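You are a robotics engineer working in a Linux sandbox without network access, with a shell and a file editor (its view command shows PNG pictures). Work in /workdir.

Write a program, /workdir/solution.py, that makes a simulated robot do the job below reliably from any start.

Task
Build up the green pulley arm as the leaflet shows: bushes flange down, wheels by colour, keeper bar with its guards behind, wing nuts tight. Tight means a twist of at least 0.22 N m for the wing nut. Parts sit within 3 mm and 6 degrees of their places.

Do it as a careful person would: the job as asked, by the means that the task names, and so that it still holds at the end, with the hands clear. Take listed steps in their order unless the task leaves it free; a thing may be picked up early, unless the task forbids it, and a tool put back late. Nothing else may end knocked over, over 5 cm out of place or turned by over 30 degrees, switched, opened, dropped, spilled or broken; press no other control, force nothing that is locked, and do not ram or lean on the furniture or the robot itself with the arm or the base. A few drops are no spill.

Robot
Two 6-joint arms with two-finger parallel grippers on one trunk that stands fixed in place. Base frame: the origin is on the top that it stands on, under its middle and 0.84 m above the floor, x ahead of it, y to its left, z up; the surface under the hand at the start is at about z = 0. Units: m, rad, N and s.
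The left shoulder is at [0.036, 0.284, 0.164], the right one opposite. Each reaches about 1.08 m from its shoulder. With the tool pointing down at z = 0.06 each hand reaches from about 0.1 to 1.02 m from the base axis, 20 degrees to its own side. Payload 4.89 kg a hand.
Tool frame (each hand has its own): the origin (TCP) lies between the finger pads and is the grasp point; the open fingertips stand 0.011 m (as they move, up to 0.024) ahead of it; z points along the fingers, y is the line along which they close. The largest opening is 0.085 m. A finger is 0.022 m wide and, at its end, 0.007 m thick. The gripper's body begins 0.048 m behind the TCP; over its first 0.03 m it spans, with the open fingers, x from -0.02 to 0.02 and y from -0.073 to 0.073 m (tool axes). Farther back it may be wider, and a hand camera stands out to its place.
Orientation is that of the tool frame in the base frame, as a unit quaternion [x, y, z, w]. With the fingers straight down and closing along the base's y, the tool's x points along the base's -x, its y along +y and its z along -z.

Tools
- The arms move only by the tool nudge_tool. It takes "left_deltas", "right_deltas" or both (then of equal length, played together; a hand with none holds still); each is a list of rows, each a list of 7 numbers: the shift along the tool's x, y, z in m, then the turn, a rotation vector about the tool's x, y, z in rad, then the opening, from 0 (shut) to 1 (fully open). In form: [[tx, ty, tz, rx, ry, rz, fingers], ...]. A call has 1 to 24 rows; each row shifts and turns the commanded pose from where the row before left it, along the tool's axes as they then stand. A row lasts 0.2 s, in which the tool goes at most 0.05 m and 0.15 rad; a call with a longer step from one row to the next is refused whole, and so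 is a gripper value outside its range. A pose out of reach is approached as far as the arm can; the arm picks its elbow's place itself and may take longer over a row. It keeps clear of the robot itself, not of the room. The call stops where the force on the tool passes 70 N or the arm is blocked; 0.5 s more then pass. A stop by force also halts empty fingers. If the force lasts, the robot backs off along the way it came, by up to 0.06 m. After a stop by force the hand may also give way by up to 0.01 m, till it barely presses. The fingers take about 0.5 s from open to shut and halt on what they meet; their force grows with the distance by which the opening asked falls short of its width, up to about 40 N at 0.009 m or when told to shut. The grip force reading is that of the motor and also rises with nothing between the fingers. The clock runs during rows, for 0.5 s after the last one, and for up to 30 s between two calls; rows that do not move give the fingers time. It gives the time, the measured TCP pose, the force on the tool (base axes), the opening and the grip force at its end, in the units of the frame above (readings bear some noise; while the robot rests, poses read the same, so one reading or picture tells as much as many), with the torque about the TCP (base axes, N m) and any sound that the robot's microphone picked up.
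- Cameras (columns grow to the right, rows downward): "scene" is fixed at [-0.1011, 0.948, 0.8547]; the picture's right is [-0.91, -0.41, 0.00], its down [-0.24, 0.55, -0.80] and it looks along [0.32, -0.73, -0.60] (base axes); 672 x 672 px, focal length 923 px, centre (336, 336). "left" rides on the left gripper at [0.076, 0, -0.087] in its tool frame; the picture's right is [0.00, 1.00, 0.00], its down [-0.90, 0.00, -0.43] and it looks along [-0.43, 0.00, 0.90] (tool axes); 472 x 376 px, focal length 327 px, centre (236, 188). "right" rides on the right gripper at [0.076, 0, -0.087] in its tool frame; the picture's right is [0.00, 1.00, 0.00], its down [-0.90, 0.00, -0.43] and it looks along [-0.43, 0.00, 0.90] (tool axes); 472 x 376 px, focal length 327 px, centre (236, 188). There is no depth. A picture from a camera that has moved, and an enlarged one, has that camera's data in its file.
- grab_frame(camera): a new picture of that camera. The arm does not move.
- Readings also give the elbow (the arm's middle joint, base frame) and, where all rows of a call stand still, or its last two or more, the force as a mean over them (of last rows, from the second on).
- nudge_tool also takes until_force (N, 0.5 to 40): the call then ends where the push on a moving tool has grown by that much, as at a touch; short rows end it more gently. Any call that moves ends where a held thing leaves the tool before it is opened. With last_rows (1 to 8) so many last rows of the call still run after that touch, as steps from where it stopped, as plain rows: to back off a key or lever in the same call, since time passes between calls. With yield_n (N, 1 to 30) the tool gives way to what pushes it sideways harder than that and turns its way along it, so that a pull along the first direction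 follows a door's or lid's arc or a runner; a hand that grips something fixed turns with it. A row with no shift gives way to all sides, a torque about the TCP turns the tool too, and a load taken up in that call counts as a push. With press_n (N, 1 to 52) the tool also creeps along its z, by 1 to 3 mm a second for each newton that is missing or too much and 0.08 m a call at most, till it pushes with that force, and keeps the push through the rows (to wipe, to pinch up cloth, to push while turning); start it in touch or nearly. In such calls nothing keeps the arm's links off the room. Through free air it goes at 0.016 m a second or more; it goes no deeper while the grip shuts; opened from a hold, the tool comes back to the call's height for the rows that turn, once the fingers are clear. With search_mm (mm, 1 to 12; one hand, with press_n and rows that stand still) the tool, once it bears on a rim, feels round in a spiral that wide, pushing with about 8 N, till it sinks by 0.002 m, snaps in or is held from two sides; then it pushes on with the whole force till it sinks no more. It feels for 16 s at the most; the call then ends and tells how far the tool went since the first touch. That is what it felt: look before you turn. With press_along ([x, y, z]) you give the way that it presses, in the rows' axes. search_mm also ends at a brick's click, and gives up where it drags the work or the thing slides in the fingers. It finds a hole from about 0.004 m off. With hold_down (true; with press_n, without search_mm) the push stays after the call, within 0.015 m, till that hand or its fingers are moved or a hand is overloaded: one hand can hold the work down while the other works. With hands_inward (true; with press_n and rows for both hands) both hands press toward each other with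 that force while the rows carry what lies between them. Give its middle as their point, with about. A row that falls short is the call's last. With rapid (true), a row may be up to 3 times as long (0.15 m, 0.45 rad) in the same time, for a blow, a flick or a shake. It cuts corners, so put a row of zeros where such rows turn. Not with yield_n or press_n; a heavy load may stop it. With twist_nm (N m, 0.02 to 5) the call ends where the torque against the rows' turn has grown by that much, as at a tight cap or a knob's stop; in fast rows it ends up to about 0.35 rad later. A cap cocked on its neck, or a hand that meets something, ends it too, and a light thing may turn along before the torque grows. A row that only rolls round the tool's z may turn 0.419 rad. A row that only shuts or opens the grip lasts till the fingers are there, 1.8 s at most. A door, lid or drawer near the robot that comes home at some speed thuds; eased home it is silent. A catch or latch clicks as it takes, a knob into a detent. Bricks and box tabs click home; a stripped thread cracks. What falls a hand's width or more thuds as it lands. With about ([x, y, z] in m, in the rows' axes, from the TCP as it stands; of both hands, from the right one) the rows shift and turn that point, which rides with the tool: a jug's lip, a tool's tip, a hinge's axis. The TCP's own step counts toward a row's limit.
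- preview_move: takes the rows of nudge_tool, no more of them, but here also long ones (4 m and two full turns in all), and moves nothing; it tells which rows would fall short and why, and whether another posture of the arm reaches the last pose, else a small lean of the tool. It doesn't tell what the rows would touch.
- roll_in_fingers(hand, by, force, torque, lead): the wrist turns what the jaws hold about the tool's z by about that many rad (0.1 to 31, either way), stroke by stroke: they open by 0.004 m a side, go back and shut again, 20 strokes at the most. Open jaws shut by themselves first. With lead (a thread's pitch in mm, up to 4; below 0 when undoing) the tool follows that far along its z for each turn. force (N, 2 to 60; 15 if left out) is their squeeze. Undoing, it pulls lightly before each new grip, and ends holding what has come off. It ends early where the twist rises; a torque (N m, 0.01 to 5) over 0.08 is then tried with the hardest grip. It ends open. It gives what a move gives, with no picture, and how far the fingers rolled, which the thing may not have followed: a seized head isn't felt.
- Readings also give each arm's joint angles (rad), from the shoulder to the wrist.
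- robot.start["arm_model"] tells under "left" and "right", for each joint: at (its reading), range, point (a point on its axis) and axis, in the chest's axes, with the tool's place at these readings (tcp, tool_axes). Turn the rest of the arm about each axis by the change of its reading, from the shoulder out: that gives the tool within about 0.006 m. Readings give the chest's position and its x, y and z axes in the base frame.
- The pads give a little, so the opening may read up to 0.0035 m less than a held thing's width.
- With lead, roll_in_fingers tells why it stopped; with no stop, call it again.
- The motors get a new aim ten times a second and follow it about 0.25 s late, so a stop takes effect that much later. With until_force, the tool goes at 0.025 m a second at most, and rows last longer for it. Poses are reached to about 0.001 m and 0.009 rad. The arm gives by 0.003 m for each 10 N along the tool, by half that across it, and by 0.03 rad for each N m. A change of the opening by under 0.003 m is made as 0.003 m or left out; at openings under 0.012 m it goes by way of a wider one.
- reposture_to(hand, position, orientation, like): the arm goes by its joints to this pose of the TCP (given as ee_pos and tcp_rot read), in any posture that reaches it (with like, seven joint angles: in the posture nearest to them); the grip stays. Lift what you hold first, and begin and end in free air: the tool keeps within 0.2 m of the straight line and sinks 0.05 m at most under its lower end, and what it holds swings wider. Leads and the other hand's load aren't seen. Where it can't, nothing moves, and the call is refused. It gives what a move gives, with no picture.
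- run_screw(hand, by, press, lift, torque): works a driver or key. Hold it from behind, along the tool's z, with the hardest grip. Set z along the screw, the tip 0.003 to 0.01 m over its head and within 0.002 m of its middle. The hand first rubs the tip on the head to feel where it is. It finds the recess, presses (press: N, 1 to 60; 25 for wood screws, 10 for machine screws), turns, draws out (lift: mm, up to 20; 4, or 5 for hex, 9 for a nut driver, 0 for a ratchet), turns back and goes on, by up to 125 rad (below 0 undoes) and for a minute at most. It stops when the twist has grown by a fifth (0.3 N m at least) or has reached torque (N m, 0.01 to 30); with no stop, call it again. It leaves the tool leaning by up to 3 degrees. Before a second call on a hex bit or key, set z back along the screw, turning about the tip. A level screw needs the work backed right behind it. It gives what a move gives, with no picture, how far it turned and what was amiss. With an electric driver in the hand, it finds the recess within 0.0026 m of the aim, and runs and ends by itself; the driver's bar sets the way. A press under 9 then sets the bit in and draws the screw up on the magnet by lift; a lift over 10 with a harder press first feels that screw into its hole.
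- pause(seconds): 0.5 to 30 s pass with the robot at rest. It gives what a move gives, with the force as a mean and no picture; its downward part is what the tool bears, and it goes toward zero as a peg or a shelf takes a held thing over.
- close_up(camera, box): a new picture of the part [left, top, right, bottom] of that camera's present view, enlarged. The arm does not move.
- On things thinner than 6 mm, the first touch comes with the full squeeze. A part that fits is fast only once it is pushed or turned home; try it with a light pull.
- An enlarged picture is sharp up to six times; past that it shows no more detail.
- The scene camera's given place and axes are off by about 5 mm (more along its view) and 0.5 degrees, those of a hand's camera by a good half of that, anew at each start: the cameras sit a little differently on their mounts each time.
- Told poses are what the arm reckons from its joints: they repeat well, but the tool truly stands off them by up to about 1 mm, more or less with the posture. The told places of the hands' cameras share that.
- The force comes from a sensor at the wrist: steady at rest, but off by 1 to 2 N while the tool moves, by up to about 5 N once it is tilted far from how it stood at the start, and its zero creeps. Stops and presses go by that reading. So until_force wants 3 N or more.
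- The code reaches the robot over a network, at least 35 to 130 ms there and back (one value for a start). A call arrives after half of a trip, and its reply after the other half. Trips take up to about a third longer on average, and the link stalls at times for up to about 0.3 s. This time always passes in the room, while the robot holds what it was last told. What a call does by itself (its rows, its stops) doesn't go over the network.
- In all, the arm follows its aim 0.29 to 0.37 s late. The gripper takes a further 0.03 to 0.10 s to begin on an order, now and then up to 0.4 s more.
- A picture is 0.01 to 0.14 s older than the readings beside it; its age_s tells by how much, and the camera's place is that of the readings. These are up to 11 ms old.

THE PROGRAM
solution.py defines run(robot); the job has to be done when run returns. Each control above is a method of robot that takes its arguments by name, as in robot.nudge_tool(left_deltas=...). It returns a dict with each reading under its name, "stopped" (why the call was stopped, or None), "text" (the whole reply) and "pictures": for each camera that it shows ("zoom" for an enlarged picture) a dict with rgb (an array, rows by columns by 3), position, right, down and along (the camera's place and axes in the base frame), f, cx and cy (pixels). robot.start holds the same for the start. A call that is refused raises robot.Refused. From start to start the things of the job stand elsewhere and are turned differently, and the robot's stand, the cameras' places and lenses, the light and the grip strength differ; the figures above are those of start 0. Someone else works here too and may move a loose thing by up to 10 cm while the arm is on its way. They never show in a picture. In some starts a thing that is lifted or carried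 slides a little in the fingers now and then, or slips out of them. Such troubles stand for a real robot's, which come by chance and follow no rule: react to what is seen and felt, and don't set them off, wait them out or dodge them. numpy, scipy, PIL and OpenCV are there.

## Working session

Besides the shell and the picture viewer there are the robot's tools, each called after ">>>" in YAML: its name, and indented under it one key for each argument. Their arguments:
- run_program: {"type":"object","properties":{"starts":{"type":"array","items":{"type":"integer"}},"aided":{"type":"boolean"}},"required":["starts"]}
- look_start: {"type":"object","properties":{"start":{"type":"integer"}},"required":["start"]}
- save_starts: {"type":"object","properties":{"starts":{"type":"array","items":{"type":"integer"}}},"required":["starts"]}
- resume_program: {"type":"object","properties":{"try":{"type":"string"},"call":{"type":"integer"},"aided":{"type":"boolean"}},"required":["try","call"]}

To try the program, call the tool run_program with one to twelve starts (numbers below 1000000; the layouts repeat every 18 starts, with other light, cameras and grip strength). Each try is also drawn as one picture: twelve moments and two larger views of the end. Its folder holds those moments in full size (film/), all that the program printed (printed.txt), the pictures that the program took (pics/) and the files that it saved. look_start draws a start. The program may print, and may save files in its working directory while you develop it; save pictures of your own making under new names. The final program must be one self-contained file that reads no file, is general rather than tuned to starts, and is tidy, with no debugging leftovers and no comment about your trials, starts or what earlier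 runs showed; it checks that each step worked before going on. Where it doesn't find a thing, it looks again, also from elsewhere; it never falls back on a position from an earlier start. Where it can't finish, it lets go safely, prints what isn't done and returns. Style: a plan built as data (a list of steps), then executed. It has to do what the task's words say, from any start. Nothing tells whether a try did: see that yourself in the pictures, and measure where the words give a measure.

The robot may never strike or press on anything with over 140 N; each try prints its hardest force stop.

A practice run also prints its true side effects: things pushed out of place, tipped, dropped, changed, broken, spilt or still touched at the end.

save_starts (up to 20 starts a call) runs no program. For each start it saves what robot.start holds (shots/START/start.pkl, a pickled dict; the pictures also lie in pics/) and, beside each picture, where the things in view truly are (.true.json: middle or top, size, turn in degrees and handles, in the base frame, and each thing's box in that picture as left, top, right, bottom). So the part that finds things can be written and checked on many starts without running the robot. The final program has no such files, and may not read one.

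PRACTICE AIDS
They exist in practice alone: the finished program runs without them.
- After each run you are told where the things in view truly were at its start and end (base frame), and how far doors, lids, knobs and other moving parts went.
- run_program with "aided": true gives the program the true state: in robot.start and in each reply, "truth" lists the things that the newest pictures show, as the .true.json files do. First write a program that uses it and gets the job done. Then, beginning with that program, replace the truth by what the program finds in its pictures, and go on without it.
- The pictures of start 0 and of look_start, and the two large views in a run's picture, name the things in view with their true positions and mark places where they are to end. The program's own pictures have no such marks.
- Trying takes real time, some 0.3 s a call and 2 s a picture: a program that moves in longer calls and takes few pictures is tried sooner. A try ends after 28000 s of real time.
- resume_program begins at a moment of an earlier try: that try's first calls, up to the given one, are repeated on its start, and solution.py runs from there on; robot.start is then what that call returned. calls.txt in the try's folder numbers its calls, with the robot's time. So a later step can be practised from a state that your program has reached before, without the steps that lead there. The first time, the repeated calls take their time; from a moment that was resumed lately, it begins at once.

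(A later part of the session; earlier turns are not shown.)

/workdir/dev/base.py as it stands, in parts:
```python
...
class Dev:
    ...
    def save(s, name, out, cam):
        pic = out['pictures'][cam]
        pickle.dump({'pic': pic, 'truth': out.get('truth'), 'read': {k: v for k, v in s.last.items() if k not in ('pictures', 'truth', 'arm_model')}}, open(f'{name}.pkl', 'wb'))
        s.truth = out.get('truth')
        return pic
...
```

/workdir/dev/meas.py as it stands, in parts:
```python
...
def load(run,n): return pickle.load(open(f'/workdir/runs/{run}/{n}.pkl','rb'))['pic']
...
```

```bash
cd /workdir; ls; ls dev; cat dev/base.py; cat dev/c1.py; cat dev/meas.py; cat dev/sheet.py; ls runs; ls runs/012_start0
```

```text
dev
pics
runs
shots
solution.py
start0
view
base.py
c1.py
e1.py
e10.py
e2.py
e3.py
e4.py
e5.py
e6.py
e7.py
e8.py
e9.py
meas.py
sheet.py
import math, pickle, time
import numpy as np
import cv2
from scipy.spatial.transform import Rotation as Rot

DOWN = np.diag([-1.0, 1.0, -1.0])

def rz(a): return Rot.from_rotvec([0, 0, a]).as_matrix()
def ry(a): return Rot.from_rotvec([0, a, 0]).as_matrix()
def rx(a): return Rot.from_rotvec([a, 0, 0]).as_matrix()
def tip(w): return float(np.interp(w, [0, .012, .017, .025, .039, .056, .064, .085], [.0241, .0245, .0244, .024, .0227, .0198, .0179, .0113]))

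class Dev:
    def __init__(s, robot):
        s.r = robot; s.last = robot.start; s.n = 0
        s.grip = {h: min(1.0, robot.start[h + '_width'] / 0.085) for h in ('left', 'right')}
        s.cmd = {h: s.pose(h) for h in ('left', 'right')}
    def pose(s, h):
        return np.array(s.last[h + '_ee_pos'], float), Rot.from_quat(s.last[h + '_tcp_rot']).as_matrix()
    def call(s, name, **kw):
        out = getattr(s.r, name)(**kw)
        if 'left_ee_pos' in out: s.last = out
        return out
    def rows(s, h, p1, R1, grip=None, step=0.045, turn=0.14):
        p0, R0 = s.cmd[h]
        if grip is not None: s.grip[h] = grip
        rv = Rot.from_matrix(R0.T @ R1).as_rotvec()
        p1 = np.array(p1, float)
        n = max(1, math.ceil(max(np.linalg.norm(p1 - p0) / step, np.linalg.norm(rv) / turn)))
        R = R0; rows = []
        for i in range(n):
            rows.append([float(v) for v in (*(R.T @ (p1 - p0) / n), *(rv / n), s.grip[h])])
            R = R @ Rot.from_rotvec(rv / n).as_matrix()
        return rows
    def show(s, tag, h):
        o = s.last; p, R = s.pose(h)
        print(tag, 't', o['time_s'], 'p', np.round(p * 1000, 1), 'e', np.round((p - s.cmd[h][0]) * 1000, 1), np.round(Rot.from_matrix(s.cmd[h][1].T @ R).as_rotvec(), 3), 'F', o[h + '_contact_force'], 'T', o[h + '_torque'], 'w', o[h + '_width'], o[h + '_grip_force'], 'j6', o[h + '_joint angles'][6], (o['stopped'] or '')[:70], [l for l in o['text'].split('\n') if 'sound' in l or 'heard' in l] or '')
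    def go(s, h, p1, R1=None, grip=None, step=0.045, turn=0.14, settle=1, tag='go', **kw):
        p0, R0 = s.cmd[h]
        if R1 is None: R1 = R0
        p1 = np.array(p1, float)
        rows = s.rows(h, p1, R1, grip, step, turn) + [[0, 0, 0, 0, 0, 0, s.grip[h]]] * settle
        for i in range(0, len(rows), 24):
            out = s.call('nudge_tool', **{h + '_deltas': rows[i:i + 24]}, **kw)
            if out['stopped']: break
        p, R = s.pose(h)
        if out['stopped']:
            t = np.clip((p - p0) @ (p1 - p0) / max(1e-12, (p1 - p0) @ (p1 - p0)), 0, 1)
            s.cmd[h] = (p0 + t * (p1 - p0), R0 @ Rot.from_rotvec(t * Rot.from_matrix(R0.T @ R1).as_rotvec()).as_matrix())
        else:
            s.cmd[h] = (p1, R1)
        s.show(tag, h)
        if not out['stopped'] and settle and np.linalg.norm(out[h + '_contact_force']) < 3:
            s.cmd[h] = (p1 + 0.25 * (p - p1), R1 @ Rot.from_rotvec(0.25 * Rot.from_matrix(R1.T @ R).as_rotvec()).as_matrix())
        return out
    def jaw(s, h, g, n=3):
        s.grip[h] = g
        o = s.call('nudge_tool', **{h + '_deltas': [[0, 0, 0, 0, 0, 0, g]] * n}); s.show('jaw', h); return o
    def save(s, name, out, cam):
        pic = out['pictures'][cam]
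        pickle.dump({'pic': pic, 'truth': out.get('truth'), 'read': {k: v for k, v in s.last.items() if k not in ('pictures', 'truth', 'arm_model')}}, open(f'{name}.pkl', 'wb'))
        s.truth = out.get('truth')
        return pic
    def grab(s, name, h):
        return s.save(name, s.r.grab_frame(camera=h), h)
    def zoom(s, name, h, box):
        return s.save(name, s.r.close_up(camera=h, box=[int(v) for v in box]), 'zoom')

def project(pic, P):
    d = np.asarray(P, float) - pic['position']
    z = d @ pic['along']
    return np.stack([pic['cx'] + pic['f'] * (d @ pic['right']) / z, pic['cy'] + pic['f'] * (d @ pic['down']) / z], -1)
CAM_P = np.array([0.076, 0, -0.087])
CAM_A = np.array([-0.43, 0, 0.903])
def look_pose(target, dist, pitch=0.0, yaw=0.0):
    R = rz(yaw) @ ry(pitch) @ DOWN
    return np.array(target) - R @ (CAM_P + CAM_A * dist), R
def zoom_at(d, name, h, P, size):
    pic = d.grab(name + '_w', h)
    c = project(pic, P); z = (np.array(P) - pic['position']) @ pic['along']
    w = max(79, size * pic['f'] / z); hh = w * 376 / 472
    return d.zoom(name, h, [c[0] - w / 2, c[1] - hh / 2, c[0] + w / 2, c[1] + hh / 2])

def mount_of(start, h):
    pic = start['pictures'][h]
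    p, R = np.array(start[h + '_ee_pos']), Rot.from_quat(start[h + '_tcp_rot']).as_matrix()
    return R.T @ (pic['position'] - p), R.T @ np.column_stack([pic['right'], pic['down'], pic['along']])
def zoom_on(d, name, h, P, size):
    mp, mR = mount_of(d.r.start, h); p, R = d.pose(h)
    q = (R @ mR).T @ (np.array(P) - p - R @ mp); f = d.r.start['pictures'][h]['f']
    c = np.array([236, 188]) + f * q[:2] / q[2]
    w = min(472, max(79, size * f / q[2])); hh = w * 376 / 472
    l = np.clip(c[0] - w / 2, 0, 472 - w); t = np.clip(c[1] - hh / 2, 0, 376 - hh)
    return d.zoom(name, h, [l, t, l + w, t + hh])
def run(robot):
    d = Dev(robot); h = 'left'
    d.show = lambda *a: None
    print('mount', mount_of(robot.start, h))
    d.go('right', [*d.pose('right')[0][:2], 0.42], DOWN, settle=0)
    d.go('right', [0.40, -0.55, 0.42], DOWN, settle=0)
    d.go(h, [*d.pose(h)[0][:2], 0.42], DOWN, settle=0)
    d.go(h, [0.36, 0.02, 0.45], ry(0.22) @ DOWN)
    d.grab('survey', h); T = d.truth
    for i in range(3):
        for j in range(2):
            d.zoom(f's{i}{j}', h, [i * 148, j * 110, i * 148 + 176, j * 110 + 140])
    get = lambda n: [np.array(t['centre']) for t in T if n in t['name']]
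    arm = get('green pulley')[0]; bar = get('keeper')[0]
    d.go(h, [0.38, -0.02, 0.33], ry(-0.7) @ DOWN)
    d.grab('leaf', h)
    d.zoom('leafz', h, [40, 30, 300, 237])
    W = get('blue pulley')[0] + [0, 0, 0.008]
    views = [(0, 0, 0.075, 0), (1.5, 0, 0.075, 0), (-1.5, 0, 0.075, 0), (0, 0, 0.2, 0), (0, 0, 0.075, 0.05)]
    for k, (yaw, pitch, z, dx) in enumerate(views):
        d.go(h, [W[0] + dx, W[1], z], rz(yaw) @ DOWN, turn=0.14, settle=2)
        zoom_on(d, f'cal{k}', h, W, 0.085)
        if k == 3:
            d.zoom('fl', h, [20, 225, 170, 345]); d.zoom('fr', h, [302, 225, 452, 345])
    for k, pitch in ((5, 0.4), (6, -0.4)):
        R = ry(pitch) @ DOWN
        d.go(h, W - R @ np.array([0, 0, 0.07]), R, settle=2)
        zoom_on(d, f'cal{k}', h, W, 0.085)
    b = sorted(get('bush'), key=lambda p: p[1])[0]
    d.go(h, [b[0] + 0.03, b[1], 0.10], DOWN, grip=0.45, settle=3)
    zoom_on(d, 'bush', h, b, 0.07); d.zoom('fm', h, [136, 200, 336, 360])
    nuts = [t for t in T if 'wing' in t['name']]
    nuts.sort(key=lambda t: -t['tilt'])
    for k, t in enumerate(nuts[:2]):
        b = np.array(t['centre'])
        d.go(h, [b[0] + 0.03, b[1], 0.10], DOWN)
        zoom_on(d, f'nut{k}', h, b, 0.08)
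        if k == 0:
            d.go(h, [b[0] + 0.07, b[1], 0.11], DOWN)
            zoom_on(d, f'nutv', h, b, 0.08)
    d.go(h, [bar[0], bar[1], 0.16], DOWN, grip=1)
    d.grab('bar', h)
    for k, dy in ((0, 0.0875), (3, -0.1525)):
        S = np.array([arm[0], arm[1] + dy, 0.045])
        d.go(h, [S[0] + 0.035, S[1], 0.115], DOWN, grip=0.16)
        zoom_on(d, f'stud{k}', h, S, 0.09)
    d.go(h, [arm[0] + 0.03, arm[1], 0.22], DOWN, grip=1)
    d.grab('arm', h)
import pickle, numpy as np
def load(run,n): return pickle.load(open(f'/workdir/runs/{run}/{n}.pkl','rb'))['pic']
def ray(p,u,v):
    d=p['along']+(u-p['cx'])/p['f']*p['right']+(v-p['cy'])/p['f']*p['down']; return p['position'],d/np.linalg.norm(d)
def tri(obs):
    A=np.zeros((3,3));b=np.zeros(3)
    for p,u,v in obs:
        o,d=ray(p,u,v); M=np.eye(3)-np.outer(d,d); A+=M;b+=M@o
    X=np.linalg.solve(A,b)
    res=[np.linalg.norm(np.cross(ray(p,u,v)[1],X-p['position']))*1000 for p,u,v in obs]
    return np.round(X*1000,2),np.round(res,2)
def onz(p,u,v,z):
    o,d=ray(p,u,v); return (o+d*(z-o[2])/d[2])
import sys,glob,pickle
from PIL import Image, ImageDraw
run=sys.argv[1]; cols=int(sys.argv[2]); fs=sys.argv[3:]
rows=(len(fs)+cols-1)//cols
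W=Image.new('RGB',(472*cols,376*rows))
for i,f in enumerate(fs):
    try:
        if f.endswith('.png'): im=Image.open(f'{run}/pics/{f}').convert('RGB')
        else: im=Image.fromarray(pickle.load(open(f'{run}/{f}.pkl','rb'))['pic']['rgb'])
    except FileNotFoundError: continue
    im=im.resize((472,376)); ImageDraw.Draw(im).text((3,3),f,fill=(255,0,255))
    W.paste(im,((i%cols)*472,(i//cols)*376))
W.save('/workdir/view/a.png')
002_start1
003_start1
004_start1
005_start1
006_start1
007_start1
008_start1
009_start1
010_start1
011_start1
012_start0
012_start11
012_start12
012_start13
012_start14
012_start15
012_start16
012_start2
012_start4
012_start5
012_start7
012_start8
arm.pkl
bar.pkl
bush.pkl
cal0.pkl
cal1.pkl
cal2.pkl
cal3.pkl
cal4.pkl
cal5.pkl
cal6.pkl
calls.txt
film
film.png
fl.pkl
fm.pkl
fr.pkl
leaf.pkl
leafz.pkl
nut0.pkl
nut1.pkl
nutv.pkl
pics
printed.txt
s00.pkl
s01.pkl
s10.pkl
s11.pkl
s20.pkl
s21.pkl
solution.py
stud0.pkl
stud3.pkl
survey.pkl
```

```bash
cd /workdir; cat > dev/multi.py <<'E'
import sys,pickle
from PIL import Image, ImageDraw
# multi.py out cols name run1 run2 ...
name=sys.argv[2]; cols=int(sys.argv[1]); runs=sys.argv[3:]
rows=(len(runs)+cols-1)//cols
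W=Image.new('RGB',(472*cols,376*rows))
for i,r in enumerate(runs):
    try: im=Image.fromarray(pickle.load(open(f'/workdir/runs/{r}/{name}.pkl','rb'))['pic']['rgb'])
    except FileNotFoundError: continue
    im=im.resize((472,376)); ImageDraw.Draw(im).text((3,3),r+' '+name,fill=(255,0,255))
    W.paste(im,((i%cols)*472,(i//cols)*376))
W.save('/workdir/view/a.png')
E
python3 dev/multi.py 4 survey $(cd runs; ls -d 012_*)
```

```text
(no output)
```

View /workdir/view/a.png

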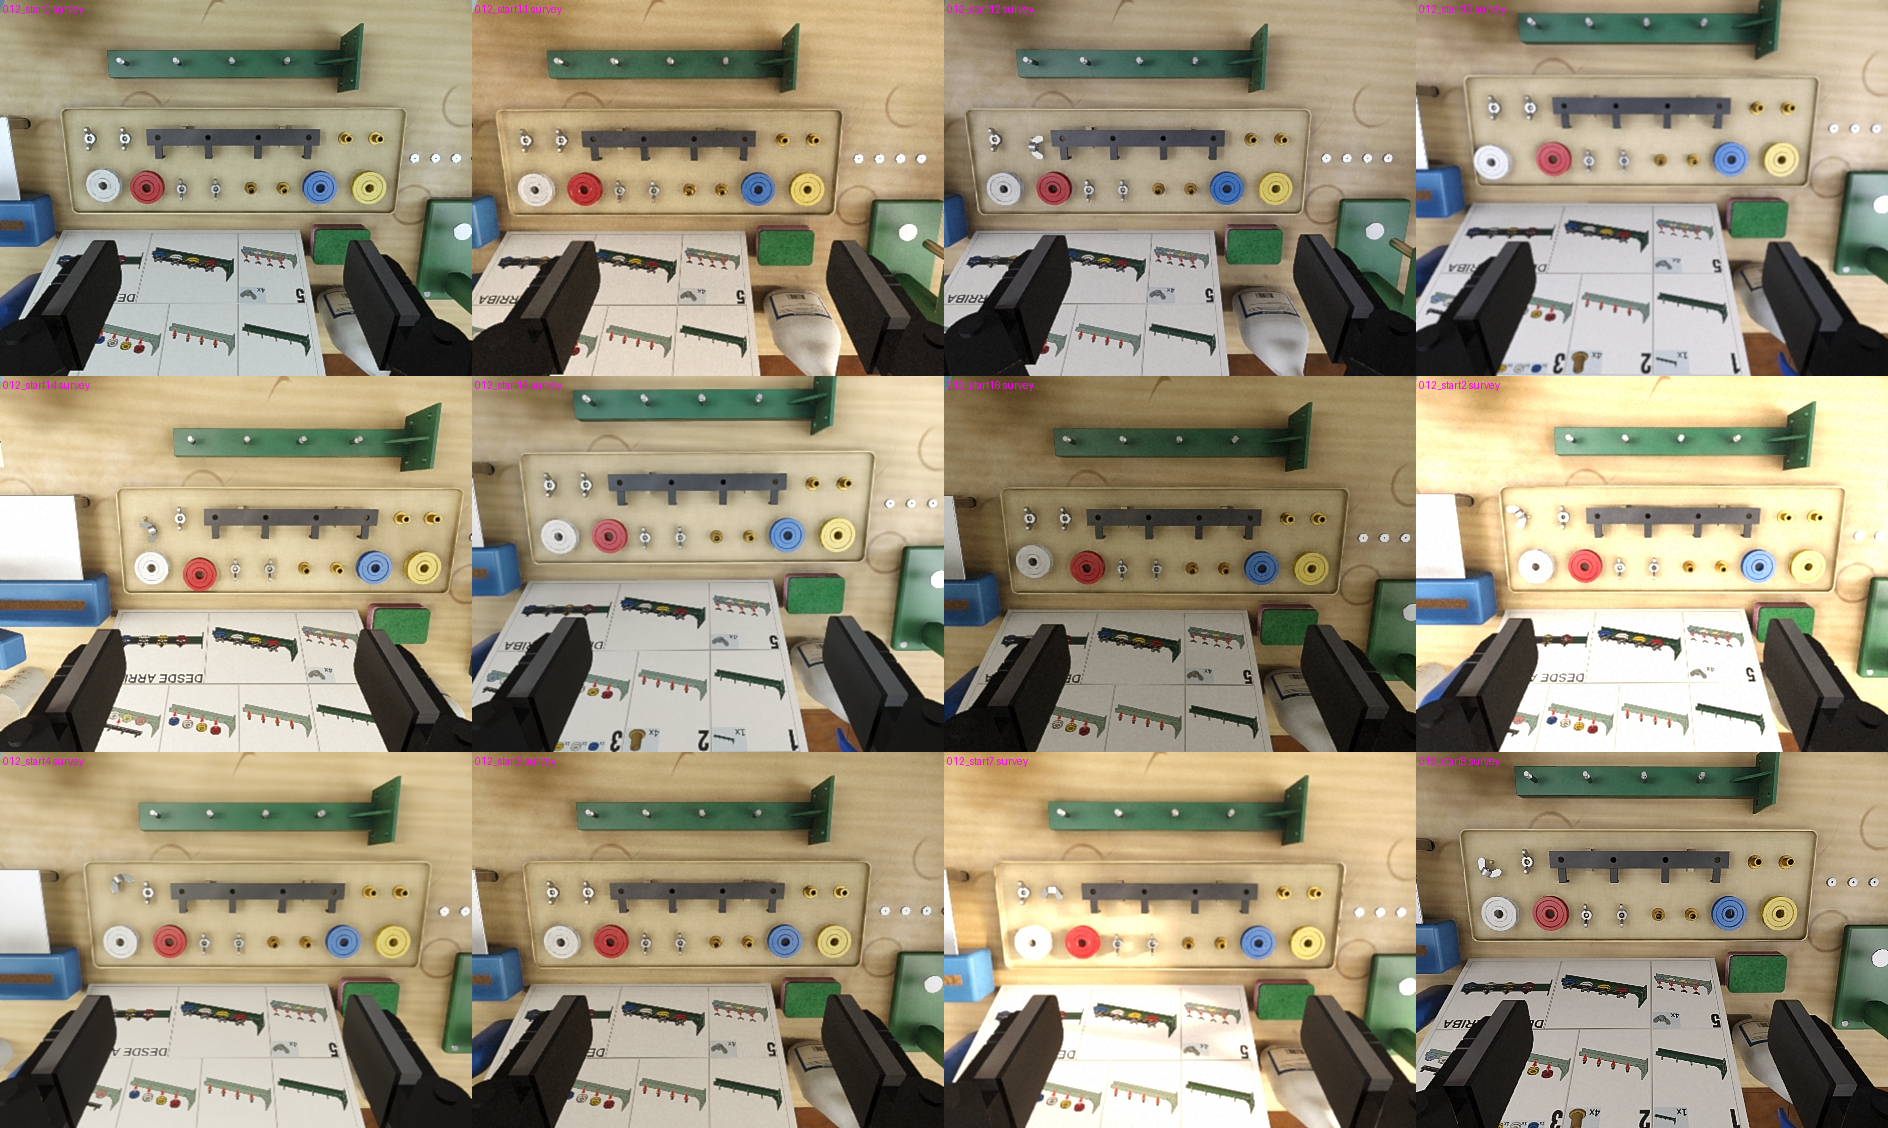

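```bash
cd /workdir; python3 dev/sheet.py runs/012_start7 3 s00 s10 s20 s01 s11 s21 leaf leafz bar; cp view/a.png view/b.png;  python3 dev/sheet.py runs/012_start7 4 cal0 cal1 cal2 cal3 cal4 cal5 cal6 fl fr fm bush nut0 nutv nut1 stud0 arm
```

```text
(no output)
```

View /workdir/view/b.png

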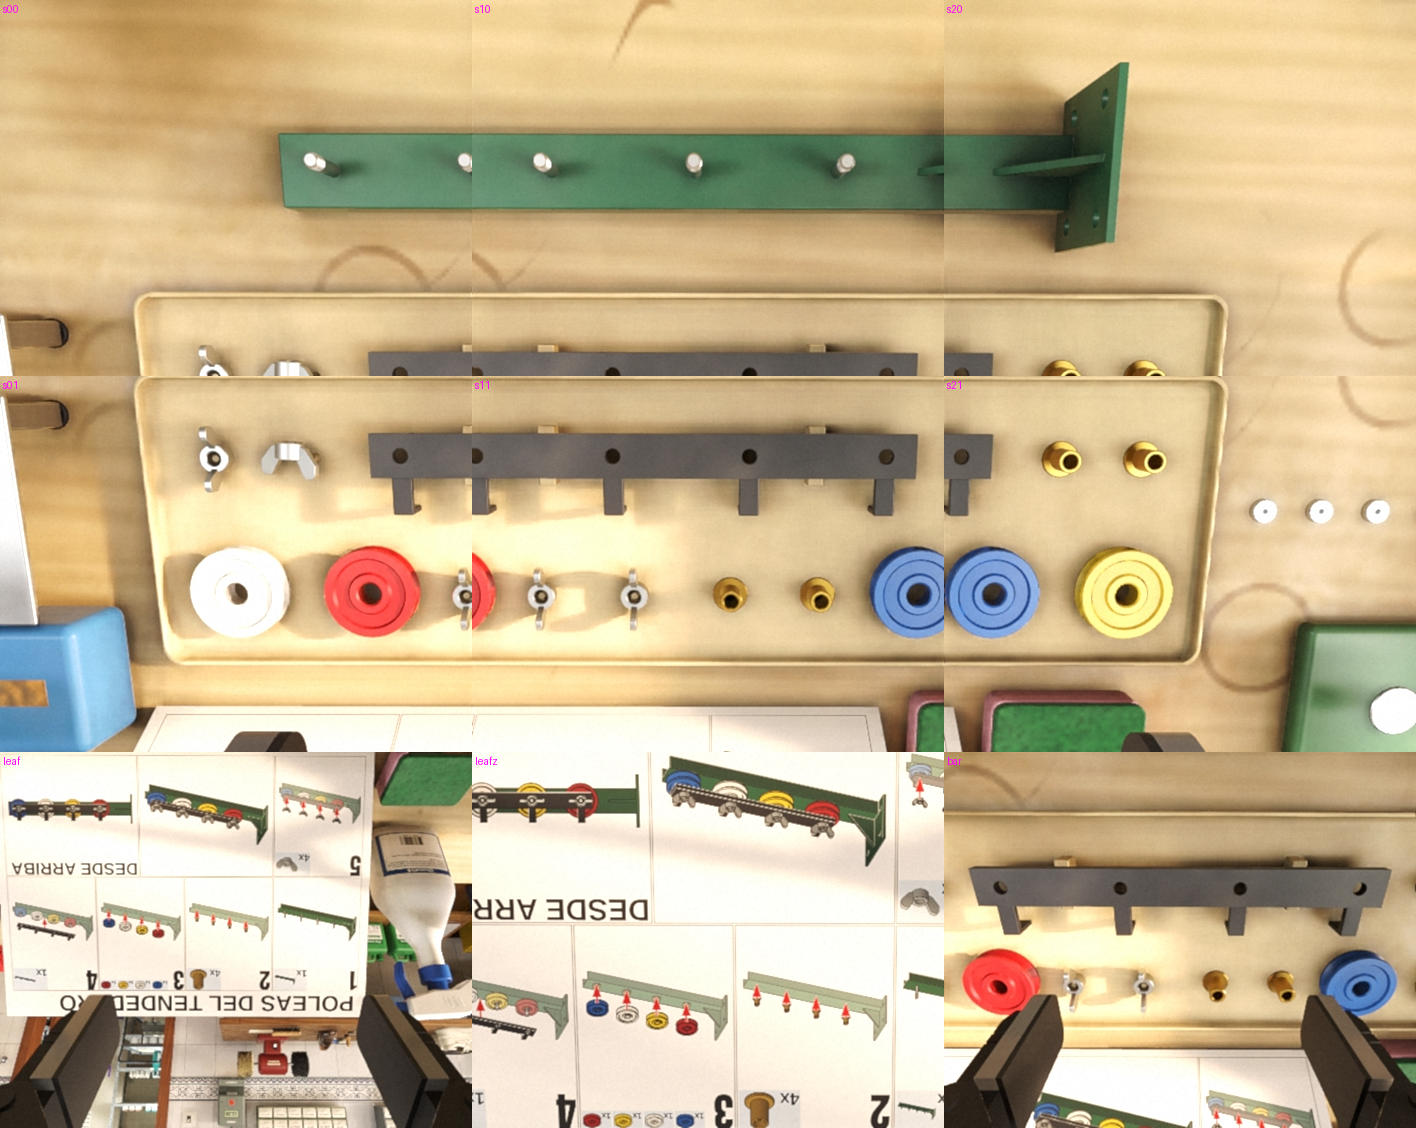

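View /workdir/view/a.png

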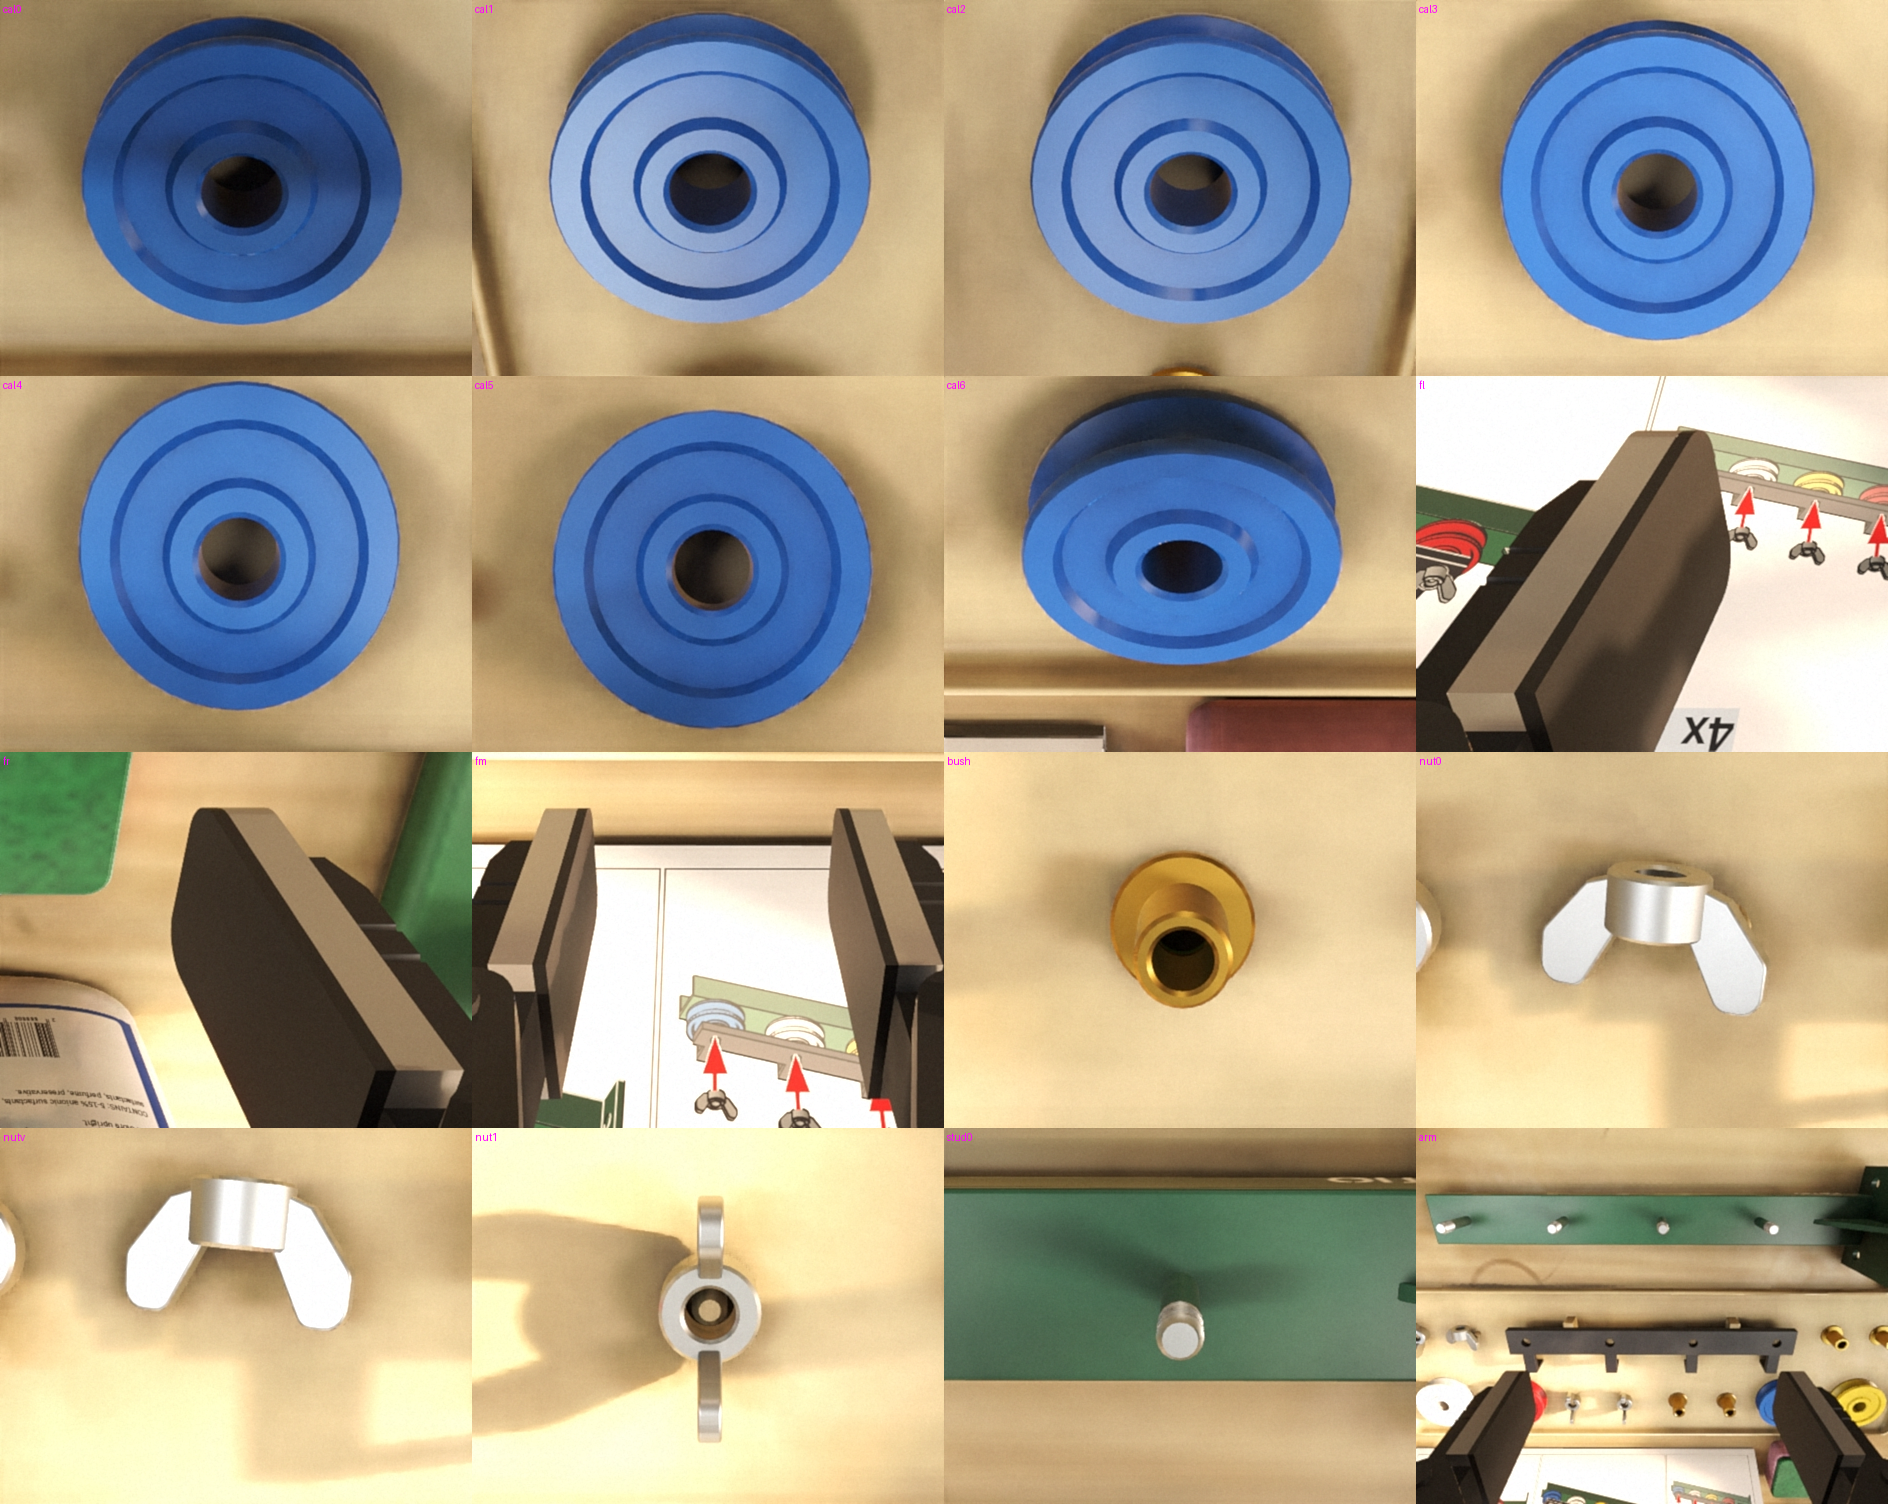

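```bash
cd /workdir; R=$(cd runs; ls -d 012_*); python3 dev/multi.py 4 nutv $R; cp view/a.png view/b.png; python3 dev/multi.py 4 leaf $R
```

```text
(no output)
```

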